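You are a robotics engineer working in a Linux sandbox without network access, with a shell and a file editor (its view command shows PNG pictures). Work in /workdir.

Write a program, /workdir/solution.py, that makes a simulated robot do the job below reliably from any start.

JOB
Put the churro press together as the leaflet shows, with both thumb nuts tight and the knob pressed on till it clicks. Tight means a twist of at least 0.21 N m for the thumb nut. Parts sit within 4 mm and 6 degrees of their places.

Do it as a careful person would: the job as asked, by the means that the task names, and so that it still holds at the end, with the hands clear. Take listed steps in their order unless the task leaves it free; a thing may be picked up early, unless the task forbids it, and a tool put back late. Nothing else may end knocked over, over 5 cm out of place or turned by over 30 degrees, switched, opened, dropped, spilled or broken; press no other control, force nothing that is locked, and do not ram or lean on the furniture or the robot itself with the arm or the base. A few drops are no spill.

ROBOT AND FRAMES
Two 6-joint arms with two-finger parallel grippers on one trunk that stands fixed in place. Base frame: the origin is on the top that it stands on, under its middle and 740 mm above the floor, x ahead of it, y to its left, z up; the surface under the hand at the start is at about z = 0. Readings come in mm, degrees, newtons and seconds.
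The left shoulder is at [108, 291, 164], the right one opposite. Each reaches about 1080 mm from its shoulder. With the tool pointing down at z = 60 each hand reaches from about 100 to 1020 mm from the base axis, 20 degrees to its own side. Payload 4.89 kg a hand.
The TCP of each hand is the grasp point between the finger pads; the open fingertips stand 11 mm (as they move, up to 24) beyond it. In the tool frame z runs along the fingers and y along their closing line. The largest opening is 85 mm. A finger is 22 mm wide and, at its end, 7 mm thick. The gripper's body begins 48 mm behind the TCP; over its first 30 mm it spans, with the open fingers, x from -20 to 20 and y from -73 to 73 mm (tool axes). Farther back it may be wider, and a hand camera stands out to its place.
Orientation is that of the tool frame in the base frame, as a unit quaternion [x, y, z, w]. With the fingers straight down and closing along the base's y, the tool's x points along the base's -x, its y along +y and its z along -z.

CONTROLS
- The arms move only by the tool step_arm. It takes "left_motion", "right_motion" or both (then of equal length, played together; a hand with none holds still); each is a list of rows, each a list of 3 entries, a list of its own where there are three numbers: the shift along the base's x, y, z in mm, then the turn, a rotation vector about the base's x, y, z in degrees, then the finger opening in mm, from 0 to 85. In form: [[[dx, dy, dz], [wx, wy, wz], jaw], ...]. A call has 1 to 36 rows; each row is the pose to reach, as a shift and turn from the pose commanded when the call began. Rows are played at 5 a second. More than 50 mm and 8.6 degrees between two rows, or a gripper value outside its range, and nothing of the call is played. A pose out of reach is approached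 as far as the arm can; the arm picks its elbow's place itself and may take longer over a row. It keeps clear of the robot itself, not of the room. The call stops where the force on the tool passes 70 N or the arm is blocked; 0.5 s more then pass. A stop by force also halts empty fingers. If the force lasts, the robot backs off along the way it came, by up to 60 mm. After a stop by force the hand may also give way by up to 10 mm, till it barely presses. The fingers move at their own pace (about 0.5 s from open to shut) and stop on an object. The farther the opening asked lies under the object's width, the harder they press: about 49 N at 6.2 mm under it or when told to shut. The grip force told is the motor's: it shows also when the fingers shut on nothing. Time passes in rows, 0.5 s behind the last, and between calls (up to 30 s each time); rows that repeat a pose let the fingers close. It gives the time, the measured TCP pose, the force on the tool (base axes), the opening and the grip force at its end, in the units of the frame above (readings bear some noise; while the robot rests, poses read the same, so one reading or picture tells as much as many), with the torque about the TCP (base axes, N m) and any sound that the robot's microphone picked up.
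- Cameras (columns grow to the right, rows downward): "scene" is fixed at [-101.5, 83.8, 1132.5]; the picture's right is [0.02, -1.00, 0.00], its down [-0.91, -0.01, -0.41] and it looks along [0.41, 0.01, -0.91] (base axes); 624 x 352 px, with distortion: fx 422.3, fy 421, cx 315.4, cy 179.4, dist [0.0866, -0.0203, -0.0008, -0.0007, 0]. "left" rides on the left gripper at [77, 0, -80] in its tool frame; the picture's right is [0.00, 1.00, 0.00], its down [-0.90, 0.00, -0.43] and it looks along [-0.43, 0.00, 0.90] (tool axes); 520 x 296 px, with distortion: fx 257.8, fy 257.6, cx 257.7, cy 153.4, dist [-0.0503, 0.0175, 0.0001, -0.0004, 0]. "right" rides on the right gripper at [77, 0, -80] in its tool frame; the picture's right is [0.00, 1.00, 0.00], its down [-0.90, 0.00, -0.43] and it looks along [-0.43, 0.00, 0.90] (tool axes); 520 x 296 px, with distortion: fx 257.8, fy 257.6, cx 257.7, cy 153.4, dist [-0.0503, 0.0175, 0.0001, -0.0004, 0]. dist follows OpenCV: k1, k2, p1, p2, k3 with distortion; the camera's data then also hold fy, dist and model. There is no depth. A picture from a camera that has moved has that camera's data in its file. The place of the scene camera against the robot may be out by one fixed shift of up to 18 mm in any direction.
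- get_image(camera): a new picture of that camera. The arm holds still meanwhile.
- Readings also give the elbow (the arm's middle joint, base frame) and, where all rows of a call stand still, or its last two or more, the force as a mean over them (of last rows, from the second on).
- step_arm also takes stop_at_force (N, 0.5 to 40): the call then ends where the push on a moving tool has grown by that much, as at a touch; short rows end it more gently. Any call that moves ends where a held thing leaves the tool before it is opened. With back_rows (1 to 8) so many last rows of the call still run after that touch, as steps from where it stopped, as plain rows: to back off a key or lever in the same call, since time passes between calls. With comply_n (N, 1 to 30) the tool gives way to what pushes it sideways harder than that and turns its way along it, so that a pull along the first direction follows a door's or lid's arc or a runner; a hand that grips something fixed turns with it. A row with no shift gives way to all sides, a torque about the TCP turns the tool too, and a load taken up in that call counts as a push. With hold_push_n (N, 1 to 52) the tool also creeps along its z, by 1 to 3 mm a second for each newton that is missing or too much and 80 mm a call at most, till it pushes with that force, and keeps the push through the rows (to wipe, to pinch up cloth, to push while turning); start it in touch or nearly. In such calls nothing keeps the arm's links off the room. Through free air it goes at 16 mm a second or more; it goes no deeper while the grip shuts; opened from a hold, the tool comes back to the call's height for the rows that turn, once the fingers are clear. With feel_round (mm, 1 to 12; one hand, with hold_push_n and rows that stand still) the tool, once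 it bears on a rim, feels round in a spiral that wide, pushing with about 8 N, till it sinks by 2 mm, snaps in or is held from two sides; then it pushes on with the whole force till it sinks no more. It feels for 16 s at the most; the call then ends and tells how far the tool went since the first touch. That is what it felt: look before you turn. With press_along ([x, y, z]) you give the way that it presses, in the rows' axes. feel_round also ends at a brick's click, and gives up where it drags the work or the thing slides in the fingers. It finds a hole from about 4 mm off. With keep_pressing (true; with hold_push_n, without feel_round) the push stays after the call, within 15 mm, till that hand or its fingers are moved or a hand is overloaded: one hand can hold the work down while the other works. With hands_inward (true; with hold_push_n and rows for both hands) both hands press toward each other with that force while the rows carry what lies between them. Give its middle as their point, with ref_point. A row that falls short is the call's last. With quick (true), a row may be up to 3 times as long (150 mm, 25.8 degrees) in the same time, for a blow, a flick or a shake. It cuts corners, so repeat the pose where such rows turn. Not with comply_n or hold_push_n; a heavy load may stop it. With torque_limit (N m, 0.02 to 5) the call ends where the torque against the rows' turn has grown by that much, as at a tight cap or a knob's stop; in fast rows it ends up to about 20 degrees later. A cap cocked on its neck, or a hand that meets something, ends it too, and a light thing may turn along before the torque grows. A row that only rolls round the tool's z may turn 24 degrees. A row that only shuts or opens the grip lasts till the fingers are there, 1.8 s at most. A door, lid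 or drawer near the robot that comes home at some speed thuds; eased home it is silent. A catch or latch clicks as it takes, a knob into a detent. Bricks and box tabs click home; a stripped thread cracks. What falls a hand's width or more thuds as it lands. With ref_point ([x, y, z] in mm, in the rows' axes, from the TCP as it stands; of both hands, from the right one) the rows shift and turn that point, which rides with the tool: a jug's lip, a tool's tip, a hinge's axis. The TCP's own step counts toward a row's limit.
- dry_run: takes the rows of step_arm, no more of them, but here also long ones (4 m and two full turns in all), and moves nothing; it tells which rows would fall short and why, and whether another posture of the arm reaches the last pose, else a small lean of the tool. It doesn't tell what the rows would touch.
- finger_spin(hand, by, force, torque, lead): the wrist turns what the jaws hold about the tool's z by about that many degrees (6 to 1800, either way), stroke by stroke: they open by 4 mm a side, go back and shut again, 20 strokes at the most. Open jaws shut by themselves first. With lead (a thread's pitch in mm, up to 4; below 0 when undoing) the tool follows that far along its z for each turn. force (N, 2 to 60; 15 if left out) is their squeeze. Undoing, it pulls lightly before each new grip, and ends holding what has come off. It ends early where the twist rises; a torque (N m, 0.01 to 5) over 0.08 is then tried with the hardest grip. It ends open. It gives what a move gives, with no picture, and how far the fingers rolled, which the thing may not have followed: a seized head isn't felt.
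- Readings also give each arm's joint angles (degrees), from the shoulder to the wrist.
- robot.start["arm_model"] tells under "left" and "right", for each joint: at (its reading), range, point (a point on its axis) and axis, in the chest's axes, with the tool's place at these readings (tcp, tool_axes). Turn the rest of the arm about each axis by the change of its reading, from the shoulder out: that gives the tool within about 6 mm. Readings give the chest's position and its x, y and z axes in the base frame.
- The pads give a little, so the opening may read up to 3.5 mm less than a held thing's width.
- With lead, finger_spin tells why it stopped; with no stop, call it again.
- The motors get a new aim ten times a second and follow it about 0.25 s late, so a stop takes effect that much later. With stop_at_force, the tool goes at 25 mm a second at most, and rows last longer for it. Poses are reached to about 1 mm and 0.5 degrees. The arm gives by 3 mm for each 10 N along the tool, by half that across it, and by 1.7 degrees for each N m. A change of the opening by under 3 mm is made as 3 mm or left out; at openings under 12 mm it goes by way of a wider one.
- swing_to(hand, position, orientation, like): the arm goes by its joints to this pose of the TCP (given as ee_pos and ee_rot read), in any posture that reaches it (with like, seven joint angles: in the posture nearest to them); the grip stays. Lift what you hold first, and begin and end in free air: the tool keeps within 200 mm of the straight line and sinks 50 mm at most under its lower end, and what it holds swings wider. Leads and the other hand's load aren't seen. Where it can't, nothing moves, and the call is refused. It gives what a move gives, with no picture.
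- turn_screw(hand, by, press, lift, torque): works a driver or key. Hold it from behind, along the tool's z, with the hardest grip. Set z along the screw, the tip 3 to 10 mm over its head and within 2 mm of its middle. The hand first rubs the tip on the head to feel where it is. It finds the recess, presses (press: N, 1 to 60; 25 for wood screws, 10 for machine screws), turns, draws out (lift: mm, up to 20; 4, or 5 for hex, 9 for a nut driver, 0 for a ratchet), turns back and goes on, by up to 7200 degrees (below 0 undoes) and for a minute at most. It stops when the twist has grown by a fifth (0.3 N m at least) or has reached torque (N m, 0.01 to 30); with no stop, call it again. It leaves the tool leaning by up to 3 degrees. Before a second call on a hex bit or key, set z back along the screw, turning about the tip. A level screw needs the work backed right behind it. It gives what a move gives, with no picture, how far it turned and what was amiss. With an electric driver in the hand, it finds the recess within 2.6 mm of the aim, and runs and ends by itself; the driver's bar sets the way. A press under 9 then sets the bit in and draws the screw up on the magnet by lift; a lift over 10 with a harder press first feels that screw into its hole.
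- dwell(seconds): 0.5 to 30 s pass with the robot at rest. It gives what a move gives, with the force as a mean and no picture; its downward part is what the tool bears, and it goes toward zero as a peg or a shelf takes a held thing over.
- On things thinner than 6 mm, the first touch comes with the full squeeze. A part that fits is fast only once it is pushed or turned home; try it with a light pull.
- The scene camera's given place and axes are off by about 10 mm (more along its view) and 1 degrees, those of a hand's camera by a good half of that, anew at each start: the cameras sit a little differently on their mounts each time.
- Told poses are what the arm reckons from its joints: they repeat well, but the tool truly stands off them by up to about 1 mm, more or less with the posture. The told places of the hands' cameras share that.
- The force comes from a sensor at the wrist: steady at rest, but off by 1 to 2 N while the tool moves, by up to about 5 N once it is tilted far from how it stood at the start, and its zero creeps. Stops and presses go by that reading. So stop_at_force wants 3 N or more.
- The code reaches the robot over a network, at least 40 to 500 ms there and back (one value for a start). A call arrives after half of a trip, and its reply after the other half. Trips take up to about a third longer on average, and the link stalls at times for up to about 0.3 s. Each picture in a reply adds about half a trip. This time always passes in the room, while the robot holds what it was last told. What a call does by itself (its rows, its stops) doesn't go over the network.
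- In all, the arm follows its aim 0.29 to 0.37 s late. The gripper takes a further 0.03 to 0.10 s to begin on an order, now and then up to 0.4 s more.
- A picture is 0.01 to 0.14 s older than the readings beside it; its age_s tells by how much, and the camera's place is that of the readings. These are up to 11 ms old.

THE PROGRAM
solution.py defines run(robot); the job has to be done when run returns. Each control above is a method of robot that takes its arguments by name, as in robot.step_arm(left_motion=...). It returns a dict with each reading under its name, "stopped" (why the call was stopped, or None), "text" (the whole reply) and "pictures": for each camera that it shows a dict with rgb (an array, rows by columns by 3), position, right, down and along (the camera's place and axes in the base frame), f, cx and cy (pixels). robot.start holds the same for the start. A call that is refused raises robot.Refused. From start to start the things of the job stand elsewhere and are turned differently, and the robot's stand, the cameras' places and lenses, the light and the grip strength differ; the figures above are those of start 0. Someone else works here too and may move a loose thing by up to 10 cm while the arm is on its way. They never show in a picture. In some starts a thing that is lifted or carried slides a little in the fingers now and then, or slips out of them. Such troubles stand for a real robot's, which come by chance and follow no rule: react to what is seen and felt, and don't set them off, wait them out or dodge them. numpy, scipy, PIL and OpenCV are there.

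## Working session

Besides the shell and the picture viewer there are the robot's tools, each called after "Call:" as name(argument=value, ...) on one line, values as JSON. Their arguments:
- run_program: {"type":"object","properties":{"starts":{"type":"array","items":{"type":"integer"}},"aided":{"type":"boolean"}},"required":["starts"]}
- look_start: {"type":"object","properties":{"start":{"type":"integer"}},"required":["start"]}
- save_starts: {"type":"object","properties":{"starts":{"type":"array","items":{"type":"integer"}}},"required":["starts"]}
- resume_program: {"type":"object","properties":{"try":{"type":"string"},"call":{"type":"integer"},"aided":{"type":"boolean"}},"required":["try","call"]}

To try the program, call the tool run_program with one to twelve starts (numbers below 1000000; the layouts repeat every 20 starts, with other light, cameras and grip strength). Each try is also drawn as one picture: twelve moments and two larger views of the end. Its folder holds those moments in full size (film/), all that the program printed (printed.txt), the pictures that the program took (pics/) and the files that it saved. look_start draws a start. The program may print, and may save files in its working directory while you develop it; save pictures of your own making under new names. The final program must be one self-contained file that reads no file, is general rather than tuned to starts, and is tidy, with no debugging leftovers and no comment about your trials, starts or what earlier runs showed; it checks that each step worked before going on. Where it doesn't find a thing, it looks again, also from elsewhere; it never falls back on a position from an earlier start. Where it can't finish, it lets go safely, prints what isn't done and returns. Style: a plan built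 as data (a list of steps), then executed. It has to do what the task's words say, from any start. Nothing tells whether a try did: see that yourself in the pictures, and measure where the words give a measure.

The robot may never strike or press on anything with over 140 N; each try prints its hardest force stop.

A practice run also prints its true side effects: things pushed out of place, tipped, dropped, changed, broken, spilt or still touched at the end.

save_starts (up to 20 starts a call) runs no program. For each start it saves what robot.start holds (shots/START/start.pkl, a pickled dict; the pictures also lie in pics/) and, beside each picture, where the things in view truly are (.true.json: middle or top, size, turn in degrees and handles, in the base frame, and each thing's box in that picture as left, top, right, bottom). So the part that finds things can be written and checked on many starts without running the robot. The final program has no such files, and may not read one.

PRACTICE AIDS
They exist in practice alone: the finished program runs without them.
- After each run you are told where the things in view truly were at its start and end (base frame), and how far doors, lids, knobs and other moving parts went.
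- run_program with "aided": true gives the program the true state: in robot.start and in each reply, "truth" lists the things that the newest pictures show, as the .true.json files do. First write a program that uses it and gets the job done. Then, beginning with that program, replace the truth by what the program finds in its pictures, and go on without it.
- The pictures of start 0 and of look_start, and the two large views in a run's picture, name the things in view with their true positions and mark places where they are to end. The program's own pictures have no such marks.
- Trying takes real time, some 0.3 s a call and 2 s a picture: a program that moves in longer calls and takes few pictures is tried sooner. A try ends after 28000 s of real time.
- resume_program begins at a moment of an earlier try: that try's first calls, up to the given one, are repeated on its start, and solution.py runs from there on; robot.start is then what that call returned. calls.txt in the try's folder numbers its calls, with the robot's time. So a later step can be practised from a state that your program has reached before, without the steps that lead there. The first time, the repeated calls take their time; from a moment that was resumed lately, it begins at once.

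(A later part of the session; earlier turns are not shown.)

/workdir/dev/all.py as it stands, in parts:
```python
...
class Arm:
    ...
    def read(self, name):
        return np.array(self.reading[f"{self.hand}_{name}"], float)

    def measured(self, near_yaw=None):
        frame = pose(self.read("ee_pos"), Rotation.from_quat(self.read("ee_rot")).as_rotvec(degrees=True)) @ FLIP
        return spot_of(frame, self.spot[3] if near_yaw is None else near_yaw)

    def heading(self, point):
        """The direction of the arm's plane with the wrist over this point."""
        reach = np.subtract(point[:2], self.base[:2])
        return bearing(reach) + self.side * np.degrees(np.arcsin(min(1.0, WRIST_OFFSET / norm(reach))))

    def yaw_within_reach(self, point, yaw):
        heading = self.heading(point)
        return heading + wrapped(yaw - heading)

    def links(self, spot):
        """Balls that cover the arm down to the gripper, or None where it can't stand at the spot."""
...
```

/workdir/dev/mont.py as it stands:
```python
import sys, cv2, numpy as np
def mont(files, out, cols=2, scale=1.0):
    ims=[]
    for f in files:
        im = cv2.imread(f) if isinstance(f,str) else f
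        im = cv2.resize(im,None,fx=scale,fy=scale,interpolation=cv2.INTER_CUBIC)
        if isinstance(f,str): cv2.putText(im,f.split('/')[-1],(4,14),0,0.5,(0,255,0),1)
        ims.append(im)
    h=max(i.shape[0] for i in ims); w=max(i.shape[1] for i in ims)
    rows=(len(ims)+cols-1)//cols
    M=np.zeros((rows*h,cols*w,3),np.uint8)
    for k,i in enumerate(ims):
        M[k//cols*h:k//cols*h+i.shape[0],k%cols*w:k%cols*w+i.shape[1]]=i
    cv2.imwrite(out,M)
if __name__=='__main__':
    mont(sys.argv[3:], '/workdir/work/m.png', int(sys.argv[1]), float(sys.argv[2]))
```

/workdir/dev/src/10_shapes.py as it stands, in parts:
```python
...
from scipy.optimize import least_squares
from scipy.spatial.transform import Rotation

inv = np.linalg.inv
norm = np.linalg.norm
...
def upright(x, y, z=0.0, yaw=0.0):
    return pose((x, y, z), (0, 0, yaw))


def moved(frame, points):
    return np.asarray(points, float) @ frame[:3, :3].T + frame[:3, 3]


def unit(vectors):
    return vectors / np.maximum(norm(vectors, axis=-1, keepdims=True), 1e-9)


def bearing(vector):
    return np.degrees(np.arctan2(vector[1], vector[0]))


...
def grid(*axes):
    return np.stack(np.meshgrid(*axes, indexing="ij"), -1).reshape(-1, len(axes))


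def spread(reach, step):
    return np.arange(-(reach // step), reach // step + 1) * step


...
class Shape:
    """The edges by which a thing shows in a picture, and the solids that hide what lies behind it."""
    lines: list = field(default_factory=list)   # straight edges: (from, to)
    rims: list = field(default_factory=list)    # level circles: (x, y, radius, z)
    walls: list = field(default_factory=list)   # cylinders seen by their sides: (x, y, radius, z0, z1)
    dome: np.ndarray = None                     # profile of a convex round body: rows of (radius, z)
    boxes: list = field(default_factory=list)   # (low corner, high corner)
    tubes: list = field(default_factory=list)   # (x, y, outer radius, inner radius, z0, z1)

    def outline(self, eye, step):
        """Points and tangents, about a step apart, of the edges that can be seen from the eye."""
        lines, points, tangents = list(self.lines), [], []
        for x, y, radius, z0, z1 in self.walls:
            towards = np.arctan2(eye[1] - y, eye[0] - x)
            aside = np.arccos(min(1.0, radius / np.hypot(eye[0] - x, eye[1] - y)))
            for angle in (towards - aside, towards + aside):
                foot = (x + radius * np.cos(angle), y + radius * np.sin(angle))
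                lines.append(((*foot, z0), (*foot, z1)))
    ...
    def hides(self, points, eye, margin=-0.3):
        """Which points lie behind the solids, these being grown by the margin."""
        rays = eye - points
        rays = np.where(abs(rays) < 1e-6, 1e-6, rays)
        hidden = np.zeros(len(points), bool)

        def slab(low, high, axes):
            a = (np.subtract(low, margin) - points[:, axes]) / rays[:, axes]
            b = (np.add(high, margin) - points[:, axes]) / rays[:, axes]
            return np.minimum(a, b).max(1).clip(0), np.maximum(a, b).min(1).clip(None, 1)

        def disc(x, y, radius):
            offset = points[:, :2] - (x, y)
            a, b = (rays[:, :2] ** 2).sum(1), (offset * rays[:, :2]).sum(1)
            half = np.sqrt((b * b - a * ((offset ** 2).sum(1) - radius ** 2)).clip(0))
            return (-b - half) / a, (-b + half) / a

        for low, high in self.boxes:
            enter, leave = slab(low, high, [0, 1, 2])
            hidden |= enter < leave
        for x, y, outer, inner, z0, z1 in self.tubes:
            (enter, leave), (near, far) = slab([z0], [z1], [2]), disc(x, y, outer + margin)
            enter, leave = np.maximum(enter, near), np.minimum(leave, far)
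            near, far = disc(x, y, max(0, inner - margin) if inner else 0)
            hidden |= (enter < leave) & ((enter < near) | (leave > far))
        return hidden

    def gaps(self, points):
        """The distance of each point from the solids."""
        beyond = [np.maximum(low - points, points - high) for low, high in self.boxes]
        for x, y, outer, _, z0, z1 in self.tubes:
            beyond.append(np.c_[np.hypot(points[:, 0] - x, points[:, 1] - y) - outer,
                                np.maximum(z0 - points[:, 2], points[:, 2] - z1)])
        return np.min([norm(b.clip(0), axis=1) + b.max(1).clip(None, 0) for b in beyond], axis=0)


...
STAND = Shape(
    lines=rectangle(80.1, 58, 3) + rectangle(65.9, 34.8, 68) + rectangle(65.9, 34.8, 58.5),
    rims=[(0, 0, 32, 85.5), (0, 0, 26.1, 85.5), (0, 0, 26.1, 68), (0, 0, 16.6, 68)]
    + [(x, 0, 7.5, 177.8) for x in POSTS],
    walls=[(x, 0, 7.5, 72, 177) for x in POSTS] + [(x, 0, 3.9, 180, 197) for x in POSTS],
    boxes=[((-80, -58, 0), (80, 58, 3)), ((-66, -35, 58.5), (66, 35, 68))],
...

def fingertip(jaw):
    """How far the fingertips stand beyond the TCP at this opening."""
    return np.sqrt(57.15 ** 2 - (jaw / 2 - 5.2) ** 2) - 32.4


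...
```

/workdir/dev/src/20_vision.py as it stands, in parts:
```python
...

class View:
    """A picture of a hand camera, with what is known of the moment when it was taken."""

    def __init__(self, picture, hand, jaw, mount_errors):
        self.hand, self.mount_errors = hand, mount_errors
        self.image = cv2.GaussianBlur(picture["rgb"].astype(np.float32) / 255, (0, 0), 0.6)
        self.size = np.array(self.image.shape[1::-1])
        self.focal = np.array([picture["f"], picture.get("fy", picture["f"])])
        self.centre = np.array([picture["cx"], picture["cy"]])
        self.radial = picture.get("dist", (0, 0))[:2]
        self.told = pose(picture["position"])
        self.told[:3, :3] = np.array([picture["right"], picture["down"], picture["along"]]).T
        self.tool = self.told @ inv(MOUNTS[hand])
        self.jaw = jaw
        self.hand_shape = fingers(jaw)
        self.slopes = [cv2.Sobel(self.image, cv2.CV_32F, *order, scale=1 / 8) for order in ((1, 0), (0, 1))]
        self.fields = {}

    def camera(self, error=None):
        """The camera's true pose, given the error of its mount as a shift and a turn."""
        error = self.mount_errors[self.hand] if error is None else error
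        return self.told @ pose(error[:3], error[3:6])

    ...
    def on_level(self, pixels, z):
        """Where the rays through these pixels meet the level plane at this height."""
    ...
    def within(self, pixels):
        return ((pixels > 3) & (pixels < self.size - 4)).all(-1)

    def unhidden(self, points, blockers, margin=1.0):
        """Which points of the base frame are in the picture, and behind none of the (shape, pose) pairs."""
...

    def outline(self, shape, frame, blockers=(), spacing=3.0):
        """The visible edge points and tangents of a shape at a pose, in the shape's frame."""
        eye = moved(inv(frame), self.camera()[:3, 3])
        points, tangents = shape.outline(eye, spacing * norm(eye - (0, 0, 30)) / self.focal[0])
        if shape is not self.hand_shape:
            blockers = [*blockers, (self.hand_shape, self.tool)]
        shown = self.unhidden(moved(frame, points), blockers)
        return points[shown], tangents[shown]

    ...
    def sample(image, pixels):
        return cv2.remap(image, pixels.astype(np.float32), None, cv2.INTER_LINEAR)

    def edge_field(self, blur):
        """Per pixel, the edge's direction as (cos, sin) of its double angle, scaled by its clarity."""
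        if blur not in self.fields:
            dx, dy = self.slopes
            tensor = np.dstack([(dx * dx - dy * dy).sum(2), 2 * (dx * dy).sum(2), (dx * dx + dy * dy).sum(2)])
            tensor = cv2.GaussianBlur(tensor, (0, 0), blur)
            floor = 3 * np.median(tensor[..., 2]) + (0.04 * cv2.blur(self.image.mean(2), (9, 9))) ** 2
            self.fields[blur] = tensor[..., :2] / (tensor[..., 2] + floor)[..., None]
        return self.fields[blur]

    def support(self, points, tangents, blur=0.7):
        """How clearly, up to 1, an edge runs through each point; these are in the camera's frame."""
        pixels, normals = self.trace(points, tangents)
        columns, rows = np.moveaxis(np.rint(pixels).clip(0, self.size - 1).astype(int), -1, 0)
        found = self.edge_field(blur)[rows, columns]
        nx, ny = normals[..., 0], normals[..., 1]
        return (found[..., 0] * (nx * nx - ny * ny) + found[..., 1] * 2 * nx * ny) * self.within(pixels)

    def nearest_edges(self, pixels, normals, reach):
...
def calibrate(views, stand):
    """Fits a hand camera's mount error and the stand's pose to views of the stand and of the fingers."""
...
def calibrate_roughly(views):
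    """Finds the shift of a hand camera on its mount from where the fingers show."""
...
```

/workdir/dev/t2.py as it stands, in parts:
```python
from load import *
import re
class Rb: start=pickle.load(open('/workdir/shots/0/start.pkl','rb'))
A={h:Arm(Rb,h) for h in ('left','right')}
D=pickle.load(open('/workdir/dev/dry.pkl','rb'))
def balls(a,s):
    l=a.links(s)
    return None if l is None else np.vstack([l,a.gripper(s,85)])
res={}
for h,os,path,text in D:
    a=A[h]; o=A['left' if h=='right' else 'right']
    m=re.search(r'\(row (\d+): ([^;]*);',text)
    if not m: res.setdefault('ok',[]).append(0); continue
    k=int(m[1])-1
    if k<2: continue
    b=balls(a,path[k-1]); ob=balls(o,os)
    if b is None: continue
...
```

Call:
run_program(starts=[110,111,112,113,114,115,116,117,118,119], aided=true)

```text
start 110: the program ran to its end; ended at 77 s after 43 calls; force stops 0; side effects: none; picture: runs/020_start110/film.png
truly, at the start (base frame, mm): star nozzle middle [217.0, -234.0, 12.0], turned 79.0 degrees; press barrel middle [202.0, 187.0, 50.0], turned 177.0 degrees; plunger middle [275.0, 316.0, 83.0], turned 176.0 degrees; yoke bar middle [375.0, -264.0, 6.0], turned -21.0 degrees; thumb nut middle [150.0, -130.0, 8.0], turned -97.0 degrees; thumb nut middle [417.0, -156.0, 8.0], turned -140.0 degrees; plunger knob middle [359.0, -427.0, 17.0], turned -115.0 degrees; leaflet middle [668.0, 43.0, 133.0], turned -91.0 degrees; wooden ring middle [280.0, 120.0, 10.0], turned -90.0 degrees
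truly, at the end (base frame, mm): star nozzle middle [217.0, -234.0, 12.0], turned 79.0 degrees; press barrel middle [202.0, 187.0, 50.0], turned 177.0 degrees; plunger middle [275.0, 316.0, 83.0], turned 176.0 degrees; yoke bar middle [375.0, -264.0, 6.0], turned -21.0 degrees; thumb nut middle [150.0, -130.0, 8.0], turned -97.0 degrees; thumb nut middle [417.0, -156.0, 8.0], turned -140.0 degrees; plunger knob middle [359.0, -427.0, 17.0], turned -115.0 degrees; wooden ring middle [280.0, 120.0, 10.0], turned -90.0 degrees

start 111: the program ran to its end; ended at 67 s after 43 calls; force stops 0; side effects: none; picture: runs/020_start111/film.png
truly, at the start (base frame, mm): star nozzle middle [360.0, 418.0, 12.0], turned -106.0 degrees; press barrel middle [117.0, 83.0, 50.0], turned -60.0 degrees; plunger middle [267.0, 305.0, 83.0], turned 49.0 degrees; yoke bar middle [411.0, 141.0, 6.0], turned 93.0 degrees; thumb nut middle [210.0, -126.0, 8.0], turned -158.0 degrees; thumb nut middle [353.0, -28.0, 8.0], turned -138.0 degrees; plunger knob middle [102.0, -7.0, 17.0], turned -78.0 degrees; leaflet middle [567.0, 191.0, 133.0], turned -93.0 degrees
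truly, at the end (base frame, mm): star nozzle middle [360.0, 418.0, 12.0], turned -106.0 degrees; press barrel middle [117.0, 83.0, 50.0], turned -60.0 degrees; plunger middle [267.0, 305.0, 83.0], turned 49.0 degrees; yoke bar middle [411.0, 141.0, 6.0], turned 93.0 degrees; thumb nut middle [210.0, -126.0, 8.0], turned -158.0 degrees; thumb nut middle [353.0, -28.0, 8.0], turned -138.0 degrees; plunger knob middle [102.0, -7.0, 17.0], turned -78.0 degrees

start 112: the program ran to its end; ended at 64 s after 43 calls; force stops 0; side effects: none; picture: runs/020_start112/film.png
truly, at the start (base frame, mm): star nozzle middle [391.0, 417.0, 12.0], turned 95.0 degrees; press barrel middle [484.0, 107.0, 50.0], turned -154.0 degrees; plunger middle [423.0, 310.0, 83.0], turned 29.0 degrees; yoke bar middle [219.0, 26.0, 6.0], turned -82.0 degrees; thumb nut middle [449.0, -135.0, 8.0], turned 21.0 degrees; thumb nut middle [263.0, -155.0, 8.0], turned 59.0 degrees; plunger knob middle [387.0, -102.0, 17.0], turned -104.0 degrees; leaflet middle [670.0, 17.0, 133.0], turned -92.0 degrees; wooden ring middle [280.0, 220.0, 10.0], turned -90.0 degrees
truly, at the end (base frame, mm): star nozzle middle [391.0, 417.0, 12.0], turned 95.0 degrees; press barrel middle [484.0, 107.0, 50.0], turned -154.0 degrees; plunger middle [423.0, 310.0, 83.0], turned 29.0 degrees; yoke bar middle [219.0, 26.0, 6.0], turned -82.0 degrees; thumb nut middle [449.0, -135.0, 8.0], turned 21.0 degrees; thumb nut middle [263.0, -155.0, 8.0], turned 59.0 degrees; plunger knob middle [387.0, -102.0, 17.0], turned -104.0 degrees; wooden ring middle [280.0, 220.0, 10.0], turned -90.0 degrees

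start 113: the program ran to its end; ended at 71 s after 43 calls; force stops 0; side effects: none; picture: runs/020_start113/film.png
truly, at the start (base frame, mm): star nozzle middle [312.0, 232.0, 12.0], turned -72.0 degrees; press barrel middle [329.0, -7.0, 50.0], turned -62.0 degrees; plunger middle [192.0, 417.0, 83.0], turned 125.0 degrees; yoke bar middle [124.0, 56.0, 6.0], turned -130.0 degrees; thumb nut middle [183.0, -182.0, 8.0], turned 162.0 degrees; thumb nut middle [411.0, 152.0, 8.0], turned -179.0 degrees; plunger knob middle [245.0, -113.0, 17.0], turned 42.0 degrees; leaflet middle [555.0, 177.0, 133.0], turned -90.0 degrees
truly, at the end (base frame, mm): star nozzle middle [312.0, 232.0, 12.0], turned -72.0 degrees; press barrel middle [329.0, -7.0, 50.0], turned -62.0 degrees; plunger middle [192.0, 417.0, 83.0], turned 125.0 degrees; yoke bar middle [124.0, 56.0, 6.0], turned -130.0 degrees; thumb nut middle [183.0, -182.0, 8.0], turned 162.0 degrees; thumb nut middle [411.0, 152.0, 8.0], turned -179.0 degrees; plunger knob middle [245.0, -113.0, 17.0], turned 42.0 degrees; leaflet middle [555.0, 177.0, 133.0], turned -90.0 degrees

start 114: the program ran to its end; ended at 63 s after 43 calls; force stops 0; side effects: none; picture: runs/020_start114/film.png
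truly, at the start (base frame, mm): star nozzle middle [479.0, 180.0, 12.0], turned 93.0 degrees; press barrel middle [392.0, 230.0, 50.0], turned -15.0 degrees; plunger middle [362.0, 318.0, 83.0], turned 89.0 degrees; yoke bar middle [453.0, -88.0, 6.0], turned 120.0 degrees; thumb nut middle [308.0, -169.0, 8.0], turned -178.0 degrees; thumb nut middle [243.0, 70.0, 8.0], turned -139.0 degrees; plunger knob middle [273.0, -322.0, 17.0], turned 87.0 degrees; leaflet middle [663.0, 170.0, 133.0], turned -86.0 degrees; wooden ring middle [280.0, 270.0, 10.0], turned -90.0 degrees
truly, at the end (base frame, mm): star nozzle middle [479.0, 180.0, 12.0], turned 93.0 degrees; press barrel middle [392.0, 230.0, 50.0], turned -15.0 degrees; plunger middle [362.0, 318.0, 83.0], turned 89.0 degrees; yoke bar middle [453.0, -88.0, 6.0], turned 120.0 degrees; thumb nut middle [308.0, -169.0, 8.0], turned -178.0 degrees; thumb nut middle [243.0, 70.0, 8.0], turned -139.0 degrees; plunger knob middle [273.0, -322.0, 17.0], turned 87.0 degrees; wooden ring middle [280.0, 270.0, 10.0], turned -90.0 degrees

start 115: the program ran to its end; ended at 74 s after 43 calls; force stops 0; side effects: none; picture: runs/020_start115/film.png
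truly, at the start (base frame, mm): star nozzle middle [374.0, -159.0, 12.0], turned -22.0 degrees; press barrel middle [334.0, 351.0, 50.0], turned -87.0 degrees; plunger middle [396.0, 128.0, 83.0], turned 45.0 degrees; yoke bar middle [121.0, 2.0, 6.0], turned -83.0 degrees; thumb nut middle [365.0, -295.0, 8.0], turned -3.0 degrees; thumb nut middle [156.0, -142.0, 8.0], turned 100.0 degrees; plunger knob middle [287.0, -422.0, 17.0], turned -109.0 degrees; leaflet middle [628.0, -47.0, 133.0], turned -88.0 degrees
truly, at the end (base frame, mm): star nozzle middle [374.0, -159.0, 12.0], turned -22.0 degrees; press barrel middle [334.0, 351.0, 50.0], turned -87.0 degrees; plunger middle [396.0, 128.0, 83.0], turned 45.0 degrees; yoke bar middle [121.0, 2.0, 6.0], turned -83.0 degrees; thumb nut middle [365.0, -295.0, 8.0], turned -3.0 degrees; thumb nut middle [156.0, -142.0, 8.0], turned 100.0 degrees; plunger knob middle [287.0, -422.0, 17.0], turned -109.0 degrees; wooden ring middle [280.0, 170.0, 10.0], turned -90.0 degrees

start 116: the program ran to its end; ended at 71 s after 43 calls; force stops 0; side effects: none; picture: runs/020_start116/film.png
truly, at the start (base frame, mm): star nozzle middle [207.0, 237.0, 12.0], turned -65.0 degrees; press barrel middle [137.0, -116.0, 50.0], turned -91.0 degrees; plunger middle [317.0, -275.0, 83.0], turned -31.0 degrees; yoke bar middle [47.0, 166.0, 6.0], turned 31.0 degrees; thumb nut middle [272.0, -16.0, 8.0], turned -105.0 degrees; thumb nut middle [293.0, 122.0, 8.0], turned -65.0 degrees; plunger knob middle [325.0, 306.0, 17.0], turned -147.0 degrees
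truly, at the end (base frame, mm): star nozzle middle [207.0, 237.0, 12.0], turned -65.0 degrees; press barrel middle [137.0, -116.0, 50.0], turned -91.0 degrees; plunger middle [317.0, -275.0, 83.0], turned -31.0 degrees; yoke bar middle [47.0, 166.0, 6.0], turned 31.0 degrees; thumb nut middle [272.0, -16.0, 8.0], turned -105.0 degrees; thumb nut middle [293.0, 122.0, 8.0], turned -65.0 degrees; plunger knob middle [325.0, 306.0, 17.0], turned -147.0 degrees; wooden ring middle [220.0, -120.0, 10.0], turned 90.0 degrees

start 117: the program ran to its end; ended at 63 s after 43 calls; force stops 0; side effects: none; picture: runs/020_start117/film.png
truly, at the start (base frame, mm): star nozzle middle [239.0, 149.0, 14.0], turned -7.0 degrees; press barrel middle [230.0, -111.0, 50.0], turned 33.0 degrees; plunger middle [429.0, 63.0, 83.0], turned 96.0 degrees; yoke bar middle [227.0, -237.0, 6.0], turned 27.0 degrees; thumb nut middle [389.0, -218.0, 8.0], turned 35.0 degrees; thumb nut middle [418.0, -58.0, 8.0], turned -170.0 degrees; plunger knob middle [458.0, -351.0, 17.0], turned -29.0 degrees; leaflet middle [584.0, -54.0, 133.0], turned -91.0 degrees
truly, at the end (base frame, mm): star nozzle middle [239.0, 149.0, 14.0], turned -7.0 degrees; press barrel middle [230.0, -111.0, 50.0], turned 33.0 degrees; plunger middle [429.0, 63.0, 83.0], turned 96.0 degrees; yoke bar middle [227.0, -237.0, 6.0], turned 27.0 degrees; thumb nut middle [389.0, -218.0, 8.0], turned 35.0 degrees; thumb nut middle [418.0, -58.0, 8.0], turned -170.0 degrees; plunger knob middle [458.0, -351.0, 17.0], turned -29.0 degrees; wooden ring middle [192.0, 136.0, 10.0], turned -61.0 degrees

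start 118: the program ran to its end; ended at 61 s after 43 calls; force stops 0; side effects: none; picture: runs/020_start118/film.png
truly, at the start (base frame, mm): star nozzle middle [399.0, 154.0, 12.0], turned -117.0 degrees; press barrel middle [196.0, 106.0, 50.0], turned -24.0 degrees; plunger middle [329.0, 281.0, 83.0], turned -66.0 degrees; yoke bar middle [193.0, -308.0, 6.0], turned 6.0 degrees; thumb nut middle [363.0, -70.0, 8.0], turned 34.0 degrees; thumb nut middle [102.0, -130.0, 8.0], turned -121.0 degrees; plunger knob middle [229.0, -189.0, 17.0], turned 35.0 degrees; leaflet middle [580.0, -60.0, 133.0], turned -98.0 degrees
truly, at the end (base frame, mm): star nozzle middle [399.0, 154.0, 12.0], turned -117.0 degrees; press barrel middle [196.0, 106.0, 50.0], turned -24.0 degrees; plunger middle [329.0, 281.0, 83.0], turned -66.0 degrees; yoke bar middle [193.0, -308.0, 6.0], turned 6.0 degrees; thumb nut middle [363.0, -70.0, 8.0], turned 34.0 degrees; thumb nut middle [102.0, -130.0, 8.0], turned -121.0 degrees; plunger knob middle [229.0, -189.0, 17.0], turned 35.0 degrees

start 119: the program ran to its end; ended at 77 s after 43 calls; force stops 0; side effects: none; picture: runs/020_start119/film.png
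truly, at the start (base frame, mm): star nozzle middle [374.0, 115.0, 12.0], turned 51.0 degrees; press barrel middle [87.0, 115.0, 50.0], turned 2.0 degrees; plunger middle [303.0, 339.0, 83.0], turned -150.0 degrees; yoke bar middle [388.0, -35.0, 6.0], turned 75.0 degrees; thumb nut middle [320.0, -214.0, 8.0], turned -111.0 degrees; thumb nut middle [173.0, -167.0, 8.0], turned 88.0 degrees; plunger knob middle [163.0, -242.0, 17.0], turned -55.0 degrees; leaflet middle [549.0, -40.0, 133.0], turned -90.0 degrees
truly, at the end (base frame, mm): star nozzle middle [374.0, 115.0, 12.0], turned 51.0 degrees; press barrel middle [87.0, 115.0, 50.0], turned 2.0 degrees; plunger middle [303.0, 339.0, 83.0], turned -150.0 degrees; yoke bar middle [388.0, -35.0, 6.0], turned 75.0 degrees; thumb nut middle [320.0, -214.0, 8.0], turned -111.0 degrees; thumb nut middle [173.0, -167.0, 8.0], turned 88.0 degrees; plunger knob middle [163.0, -242.0, 17.0], turned -55.0 degrees
```

```bash
cd /workdir; python dev/mont.py 4 0.9 $(ls runs/020_start113/pics/0[0-9][0-9]_*.png | grep -v "000_\|scene"); du -sh runs; df -h /workdir | tail -1
```

```text
622M	runs
/dev/vda        252G  2.0G   80G   3% /
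```

View /workdir/work/m.png

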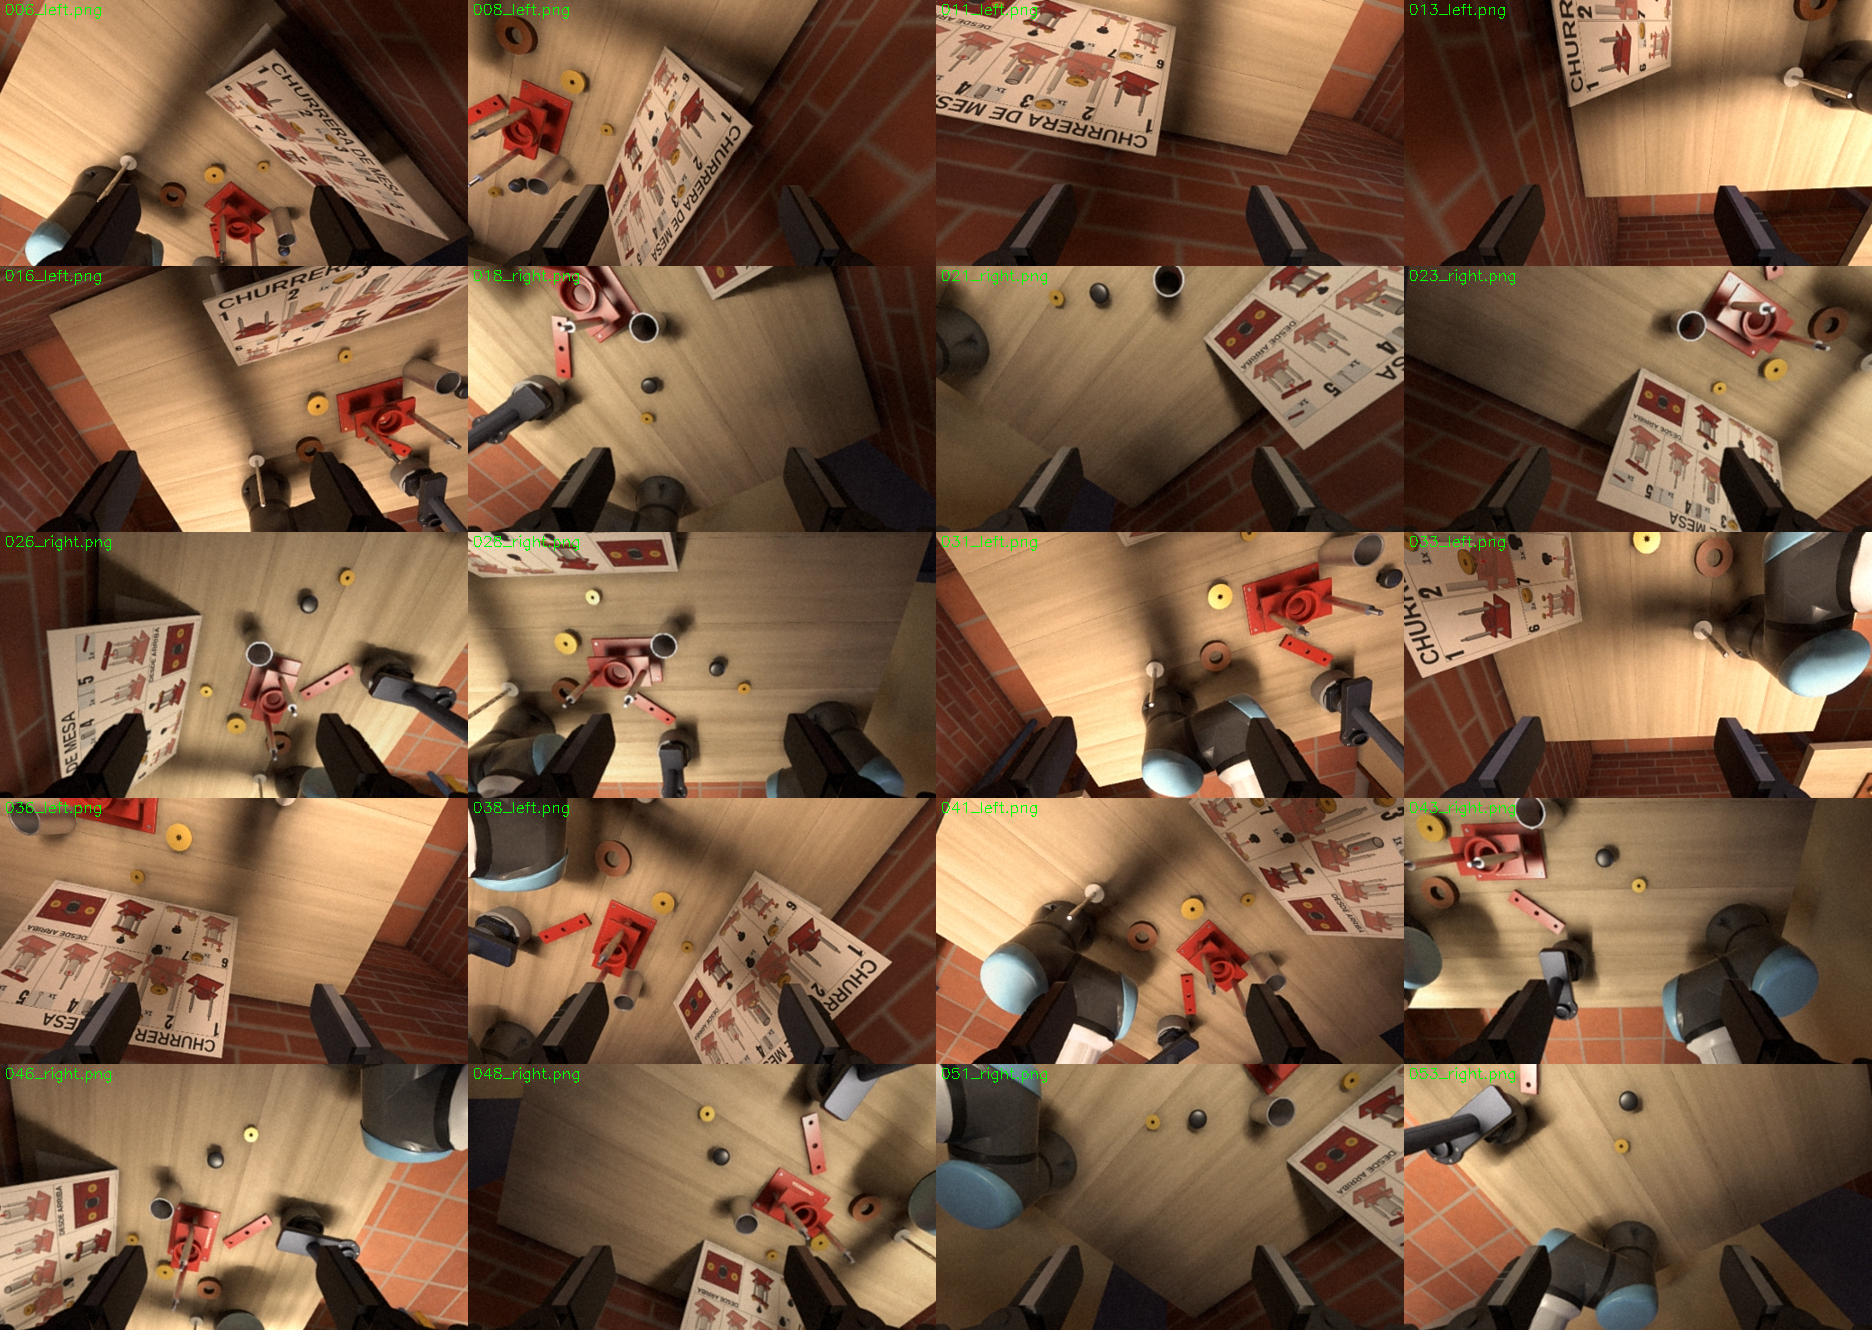

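```bash
cd /workdir/dev; python - <<'E'
s=open('src/10_shapes.py').read()
s=s.replace("""    tubes: list = field(default_factory=list)   # (x, y, outer radius, inner radius, z0, z1)
""","""    tubes: list = field(default_factory=list)   # (x, y, outer radius, inner radius, z0, z1)
    balls: np.ndarray = None                    # rows of (x, y, z, radius)
""")
s=s.replace("""            hidden |= (enter < leave) & ((enter < near) | (leave > far))
        return hidden
""","""            hidden |= (enter < leave) & ((enter < near) | (leave > far))
        if self.balls is not None:
            centres = self.balls[:, :3] - eye
            along = (-unit(rays) @ centres.T).clip(0, norm(rays, axis=1)[:, None])
            square = along * (along + 2 * unit(rays) @ centres.T) + (centres ** 2).sum(1)
            hidden |= (square < (self.balls[:, 3] + margin) ** 2).any(1)
        return hidden
""")
s=s.replace("""        return np.min([norm(b.clip(0), axis=1) + b.max(1).clip(None, 0) for b in beyond], axis=0)
""","""        if self.balls is not None:
            beyond.append((cdist(points, self.balls[:, :3]) - self.balls[:, 3]).min(1, keepdims=True))
        return np.min([norm(b.clip(0), axis=1) + b.max(1).clip(None, 0) for b in beyond], axis=0)
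""")
s=s.replace("from scipy.spatial.transform","from scipy.spatial.distance import cdist\nfrom scipy.spatial.transform")
s=s.replace("""

def fingertip(jaw):""","""LEAFLET = Shape(lines=[((-210, 0, 264), (210, 0, 264)), ((-210, 95, 1), (210, 95, 1))]
                + [((x, 95, 1), (x, 0, 264)) for x in (-210, 210)],
                boxes=[((-210, -97 + k * 9.6, 0), (210, 97 - k * 9.6, 26.5 * (k + 1))) for k in range(10)])


def fingertip(jaw):""")
open('src/10_shapes.py','w').write(s)
s=open('src/20_vision.py').read()
s=s.replace("""class View:
""",'''def edge_field(image, blur, where=True):
    """Per pixel, the direction across the edge as a complex number of twice its angle, up to 1 in size."""
    dx, dy = (cv2.Sobel(image, cv2.CV_32F, *order, scale=1 / 8) for order in ((1, 0), (0, 1)))
    add = np.ones((1, 3), np.float32)
    xx, xy, yy = (cv2.GaussianBlur(cv2.transform(product, add), (0, 0), blur) for product in (dx * dx, dx * dy, dy * dy))
    floor = 3 * np.median((xx + yy)[where].ravel()[::7]) + (0.04 * cv2.blur(cv2.transform(image, add / 3), (9, 9))) ** 2
    return (xx - yy + 2j * xy) / (xx + yy + floor + 1e-9)


class View:
''')
s=s.replace("def __init__(self, picture, hand, jaw, mount_errors):\n        self.hand, self.mount_errors = hand, mount_errors","def __init__(self, picture, hand, jaw, mount_errors, robot_shape):\n        self.hand, self.mount_errors = hand, mount_errors")
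s=s.replace("""        self.slopes = [cv2.Sobel(self.image, cv2.CV_32F, *order, scale=1 / 8) for order in ((1, 0), (0, 1))]
""","""        self.in_the_way = [(self.hand_shape, self.tool), (robot_shape, np.eye(4))]
""")
s=s.replace("blockers = [*blockers, (self.hand_shape, self.tool)]","blockers = [*blockers, *self.in_the_way]")
a=s.index("    def edge_field(self, blur):"); b=s.index("    def support(")
s=s[:a]+s[b:]
s=s.replace("""        found = self.edge_field(blur)[rows, columns]
        nx, ny = normals[..., 0], normals[..., 1]
        return (found[..., 0] * (nx * nx - ny * ny) + found[..., 1] * 2 * nx * ny) * self.within(pixels)
""","""        if blur not in self.fields:
            self.fields[blur] = edge_field(self.image, blur)
        return (self.fields[blur][rows, columns] * (normals @ (1, -1j)) ** 2).real * self.within(pixels)
""")
s=s.replace("""    def outline(self, shape, frame, blockers=(), spacing=3.0):""",'''    def clear_sight(self, blockers):
        """A picture that is 1 where the table's level is in plain view and 0 elsewhere."""
        pixels = grid(np.arange(2, self.size[1], 4), np.arange(2, self.size[0], 4))[:, ::-1]
        points = np.c_[self.on_level(pixels, 10), np.full(len(pixels), 10)]
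        shown = self.unhidden(points, [*blockers, *self.in_the_way]).reshape(-1, (self.size[0] + 1) // 4)
        return cv2.resize(cv2.erode(shown.astype(np.float32), None), self.size)

    def outline(self, shape, frame, blockers=(), spacing=3.0):''')
open('src/20_vision.py','w').write(s)
open('src/25_overlay.py','w').write('''

class Overlay:
    """Views laid over each other on level planes, on which only the edges at that height agree."""
    CELL, COARSE = 2.0, 8

    def __init__(self, views, blockers, centre, reach, blur):
        self.views, self.blur, self.layers = views, blur, {}
        self.sights = [view.clear_sight(blockers) for view in views]
        axes = [middle + spread(far, self.CELL * self.COARSE) for middle, far in zip(centre, reach)]
        self.nodes = grid(*axes).reshape(len(axes[0]), len(axes[1]), 2)
        self.corner = self.nodes[0, 0] - self.CELL * (self.COARSE - 1) / 2

    def finer(self, values):
        return cv2.resize(values.astype(np.float32), None, fx=self.COARSE, fy=self.COARSE)

    def layer(self, z):
        if z not in self.layers:
            edges, weights = np.zeros_like(self.finer(self.nodes[..., 0]), np.complex64), 0.15
            for view, sight in zip(self.views, self.sights):
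                local = moved(inv(view.camera()), np.insert(self.nodes, 2, z, axis=2))
                pixels = self.finer(view.pixels(local).clip(-500, 1000))
                nearness = (view.camera()[2, 3] - z) / norm(local, axis=2)
                weight = view.sample(sight, pixels) * self.finer(nearness ** 2)
                if (weight > 0.1).sum() > 500:
                    edges += weight * edge_field(view.sample(view.image, pixels), self.blur, weight > 0.1)
                    weights = weights + weight
            self.layers[z] = edges / weights
        return self.layers[z]

    def peaks(self, shape, yaws, count):
        """The likeliest (x, y, yaw, score) of a shape that stands on the table."""
        points, tangents = shape.outline(np.array([0.1, 500 * (shape is LEAFLET), 5000]), self.CELL / 2)
        flat = abs(tangents[:, 2]) < 0.1
        points, tangents = points[flat], tangents[flat]
        half, scores = int(norm(points[:, :2], axis=1).max() / self.CELL) + 2, []
        for yaw in yaws:
            turn, score = upright(0, 0, 0, yaw), 0
            cells = np.rint(moved(turn, points)[:, :2] / self.CELL).astype(int) + half
            across = (moved(turn, tangents)[:, :2] @ (1, 1j)) ** 2 / len(points)
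            levels = np.round(points[:, 2])
            for z in np.unique(levels):
                kernel = np.zeros((2 * half + 1, 2 * half + 1), np.complex64)
                np.add.at(kernel, tuple(cells[levels == z].T), across[levels == z])
                score = score + (cv2.filter2D(self.layer(z).real.copy(), -1, kernel.real.copy(), borderType=0)
                                 - cv2.filter2D(self.layer(z).imag.copy(), -1, kernel.imag.copy(), borderType=0))
            scores.append(score)
        best, turned = np.max(scores, axis=0), np.argmax(scores, axis=0)
        cells = np.argwhere(best == cv2.dilate(best, np.ones((21, 21))))
        cells = cells[np.argsort(-best[tuple(cells.T)])[:count]]
        return [(*(self.corner + self.CELL * cell), yaws[turned[tuple(cell)]], best[tuple(cell)]) for cell in cells]
''')
open('data.py','w').write('''from load import *
class Rb: start=pickle.load(open('/workdir/shots/0/start.pkl','rb'))
A={h:Arm(Rb,h) for h in ('left','right')}
def robot_shape(reading):
    B=[]
    for h,a in A.items():
        a.reading=reading; s=a.measured(0); s[3]=a.yaw_within_reach(s,s[3]); s[3]=a.heading(s)+np.clip(s[3]-a.heading(s),-160,160); B.append(a.links(s))
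    return Shape(balls=np.vstack(B),tubes=MAST.tubes)
def survey(n,reach=(260,)):
    d=glob.glob(f'/workdir/runs/*_start{100+n}')[0]; S=pickle.load(open(d+'/shots.pkl','rb'))
    E={h:np.zeros(6) for h in A}; T={}
    for s in S:
        for t in s['truth']: T[t['name'],round(t['centre'][0]/20),round(t['centre'][1]/20)]=t
    V=[View(s,s['cam'],s['reading'][s['cam']+'_grip_width'],E,robot_shape(s['reading'])) for s in S if s['cam']!='scene' and s['tag'][0] in reach]
    return V,E,list(T.values())
''')
open('t3.py','w').write('''from data import *
out={}
for n in map(int,sys.argv[1:]):
    V,E,T=survey(n); t0=time.time()
    for h in A: calibrate_roughly([v for v in V if v.hand==h][:3])
    t1=time.time()
    O=Overlay(V,[],(300,0),(350,450),2.0)
    P=O.peaks(STAND,np.arange(0,180,5),3); t2=time.time()
    st=upright(P[0][0],P[0][1],0,P[0][2]); r=[]
    for h in A:
        s,q=calibrate([v for v in V if v.hand==h],st); r+=[*s[:2,3],bearing(s[:,0]),q]
    out[n]=(E,s)
    print(n,np.array(P).ravel(),np.array(r),np.diff([t0,t1,t2,time.time()]),flush=True)
    pickle.dump(out[n],open(f'/workdir/work/cal{n}.pkl','wb'))
''')
E
export OMP_NUM_THREADS=1 OPENBLAS_NUM_THREADS=1; (python t3.py 0 1 2 3 4 5 6 7 8 9 > /tmp/a.txt 2>&1 &  python t3.py 10 11 12 13 14 15 16 17 18 19 > /tmp/b.txt 2>&1; wait); cat /tmp/a.txt /tmp/b.txt
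```

```text
0 [ 263.     49.     90.      0.4   309.   -111.    110.      0.29  479.   -111.     85.      0.22] [260.6   49.87  90.08   0.69 258.42  50.57  90.18   0.67] [1.7  2.17 0.79]
1 [363.   149.    90.     0.37 353.   277.   165.     0.2  275.   305.   165.     0.18] [360.44 149.49  89.82   0.56 360.7  147.86  90.03   0.57] [1.68 2.09 0.77]
2 [ 361.     -1.     90.      0.38  361.   -147.     90.      0.22  285.    181.    175.      0.17] [359.5    1.51  90.07   0.64 361.29   2.97  89.8    0.66] [1.66 2.13 0.85]
3 [ 361.   -153.     90.      0.42  499.   -177.     95.      0.27  591.   -265.     90.      0.18] [ 360.73 -150.12   90.32    0.64  360.82 -153.72   87.32    0.53] [1.7 2.1 0.9]
4 [ 361.     51.     90.      0.45  593.   -141.     85.      0.18  293.    227.     75.      0.17] [361.22  50.73  90.03   0.69 359.13  50.12  90.19   0.7 ] [1.68 2.12 0.73]
5 [363.   103.    90.     0.42 163.   165.    90.     0.18 561.   -25.    80.     0.17] [360.23 101.53  90.22   0.68 358.84 100.5   90.02   0.67] [1.69 2.13 0.73]
6 [309.    93.    90.     0.35 215.    51.    90.     0.23 247.   305.    95.     0.19] [311.05 100.37  90.11   0.7  303.28  92.46  89.36   0.52] [1.68 1.99 0.76]
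7 [311.    99.    90.     0.41 145.   169.    70.     0.18 249.   293.    20.     0.16] [310.19 100.53  89.93   0.68 310.49 100.33  89.9    0.73] [1.67 2.04 0.71]
8 [261.    49.    90.     0.37 201.   221.   160.     0.26 323.   263.    95.     0.2 ] [261.55  50.65  90.32   0.65 260.12  51.42  90.     0.7 ] [1.64 2.08 0.93]
9 [309.    99.    90.     0.38 525.   -95.    85.     0.18 425.   149.    95.     0.16] [308.39  99.61  90.06   0.65 308.16 100.22  90.04   0.65] [1.68 2.13 0.8 ]
10 [ 359.    -49.     90.      0.39  201.    187.    155.      0.33  233.   -255.     65.      0.19] [361.28 -48.79  90.22   0.68 359.33 -50.66  90.12   0.64] [1.69 2.19 0.76]
11 [259.   151.    90.     0.29 113.    95.    85.     0.28 489.    57.    85.     0.17] [258.25 152.33  89.61   0.42 260.53 149.79  89.85   0.63] [1.67 2.1  0.76]
12 [359.    47.    90.     0.36 291.   231.    90.     0.18 491.    99.    80.     0.15] [360.12  51.32  90.25   0.65 354.11  51.01  90.97   0.59] [1.66 2.12 0.82]
13 [ 257.   103.    90.     0.4  245.  -127.     0.     0.2  483.    37.    85.     0.2] [259.78 100.48  89.95   0.69 259.28  99.53  89.95   0.64] [1.69 2.12 0.76]
14 [361.   101.    90.     0.38 393.   229.   100.     0.21 355.   311.   110.     0.17] [360.48 100.05  89.98   0.6  359.34  99.91  89.97   0.65] [1.69 2.14 0.78]
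15 [ 363.     -1.     90.      0.36  339.    361.     25.      0.22  563.   -193.     95.      0.19] [359.59  -0.38  89.9    0.6  360.54  -4.65  89.57   0.61] [1.69 2.16 0.72]
16 [ 139.     51.     90.      0.45  131.   -113.     90.      0.26  221.   -131.    175.      0.13] [140.33  51.15  90.06   0.72 140.42  49.91  90.02   0.68] [1.71 2.1  0.72]
17 [ 311.     -1.     90.      0.39  515.   -187.     95.      0.28  201.    141.      5.      0.18] [309.98   0.02  90.06   0.63 309.85  -0.79  90.15   0.68] [1.7  2.1  0.78]
18 [ 309.     49.     90.      0.35  497.   -191.     85.      0.28  189.     93.     90.      0.21] [309.85  49.65  90.01   0.68 308.68  50.06  90.13   0.7 ] [1.67 2.07 0.8 ]
19 [ 263.     -1.     90.      0.39  487.   -183.     85.      0.23   79.    107.     50.      0.19] [260.69  -1.16  90.03   0.71 260.28  -0.28  90.13   0.64] [1.64 2.02 0.75]
```

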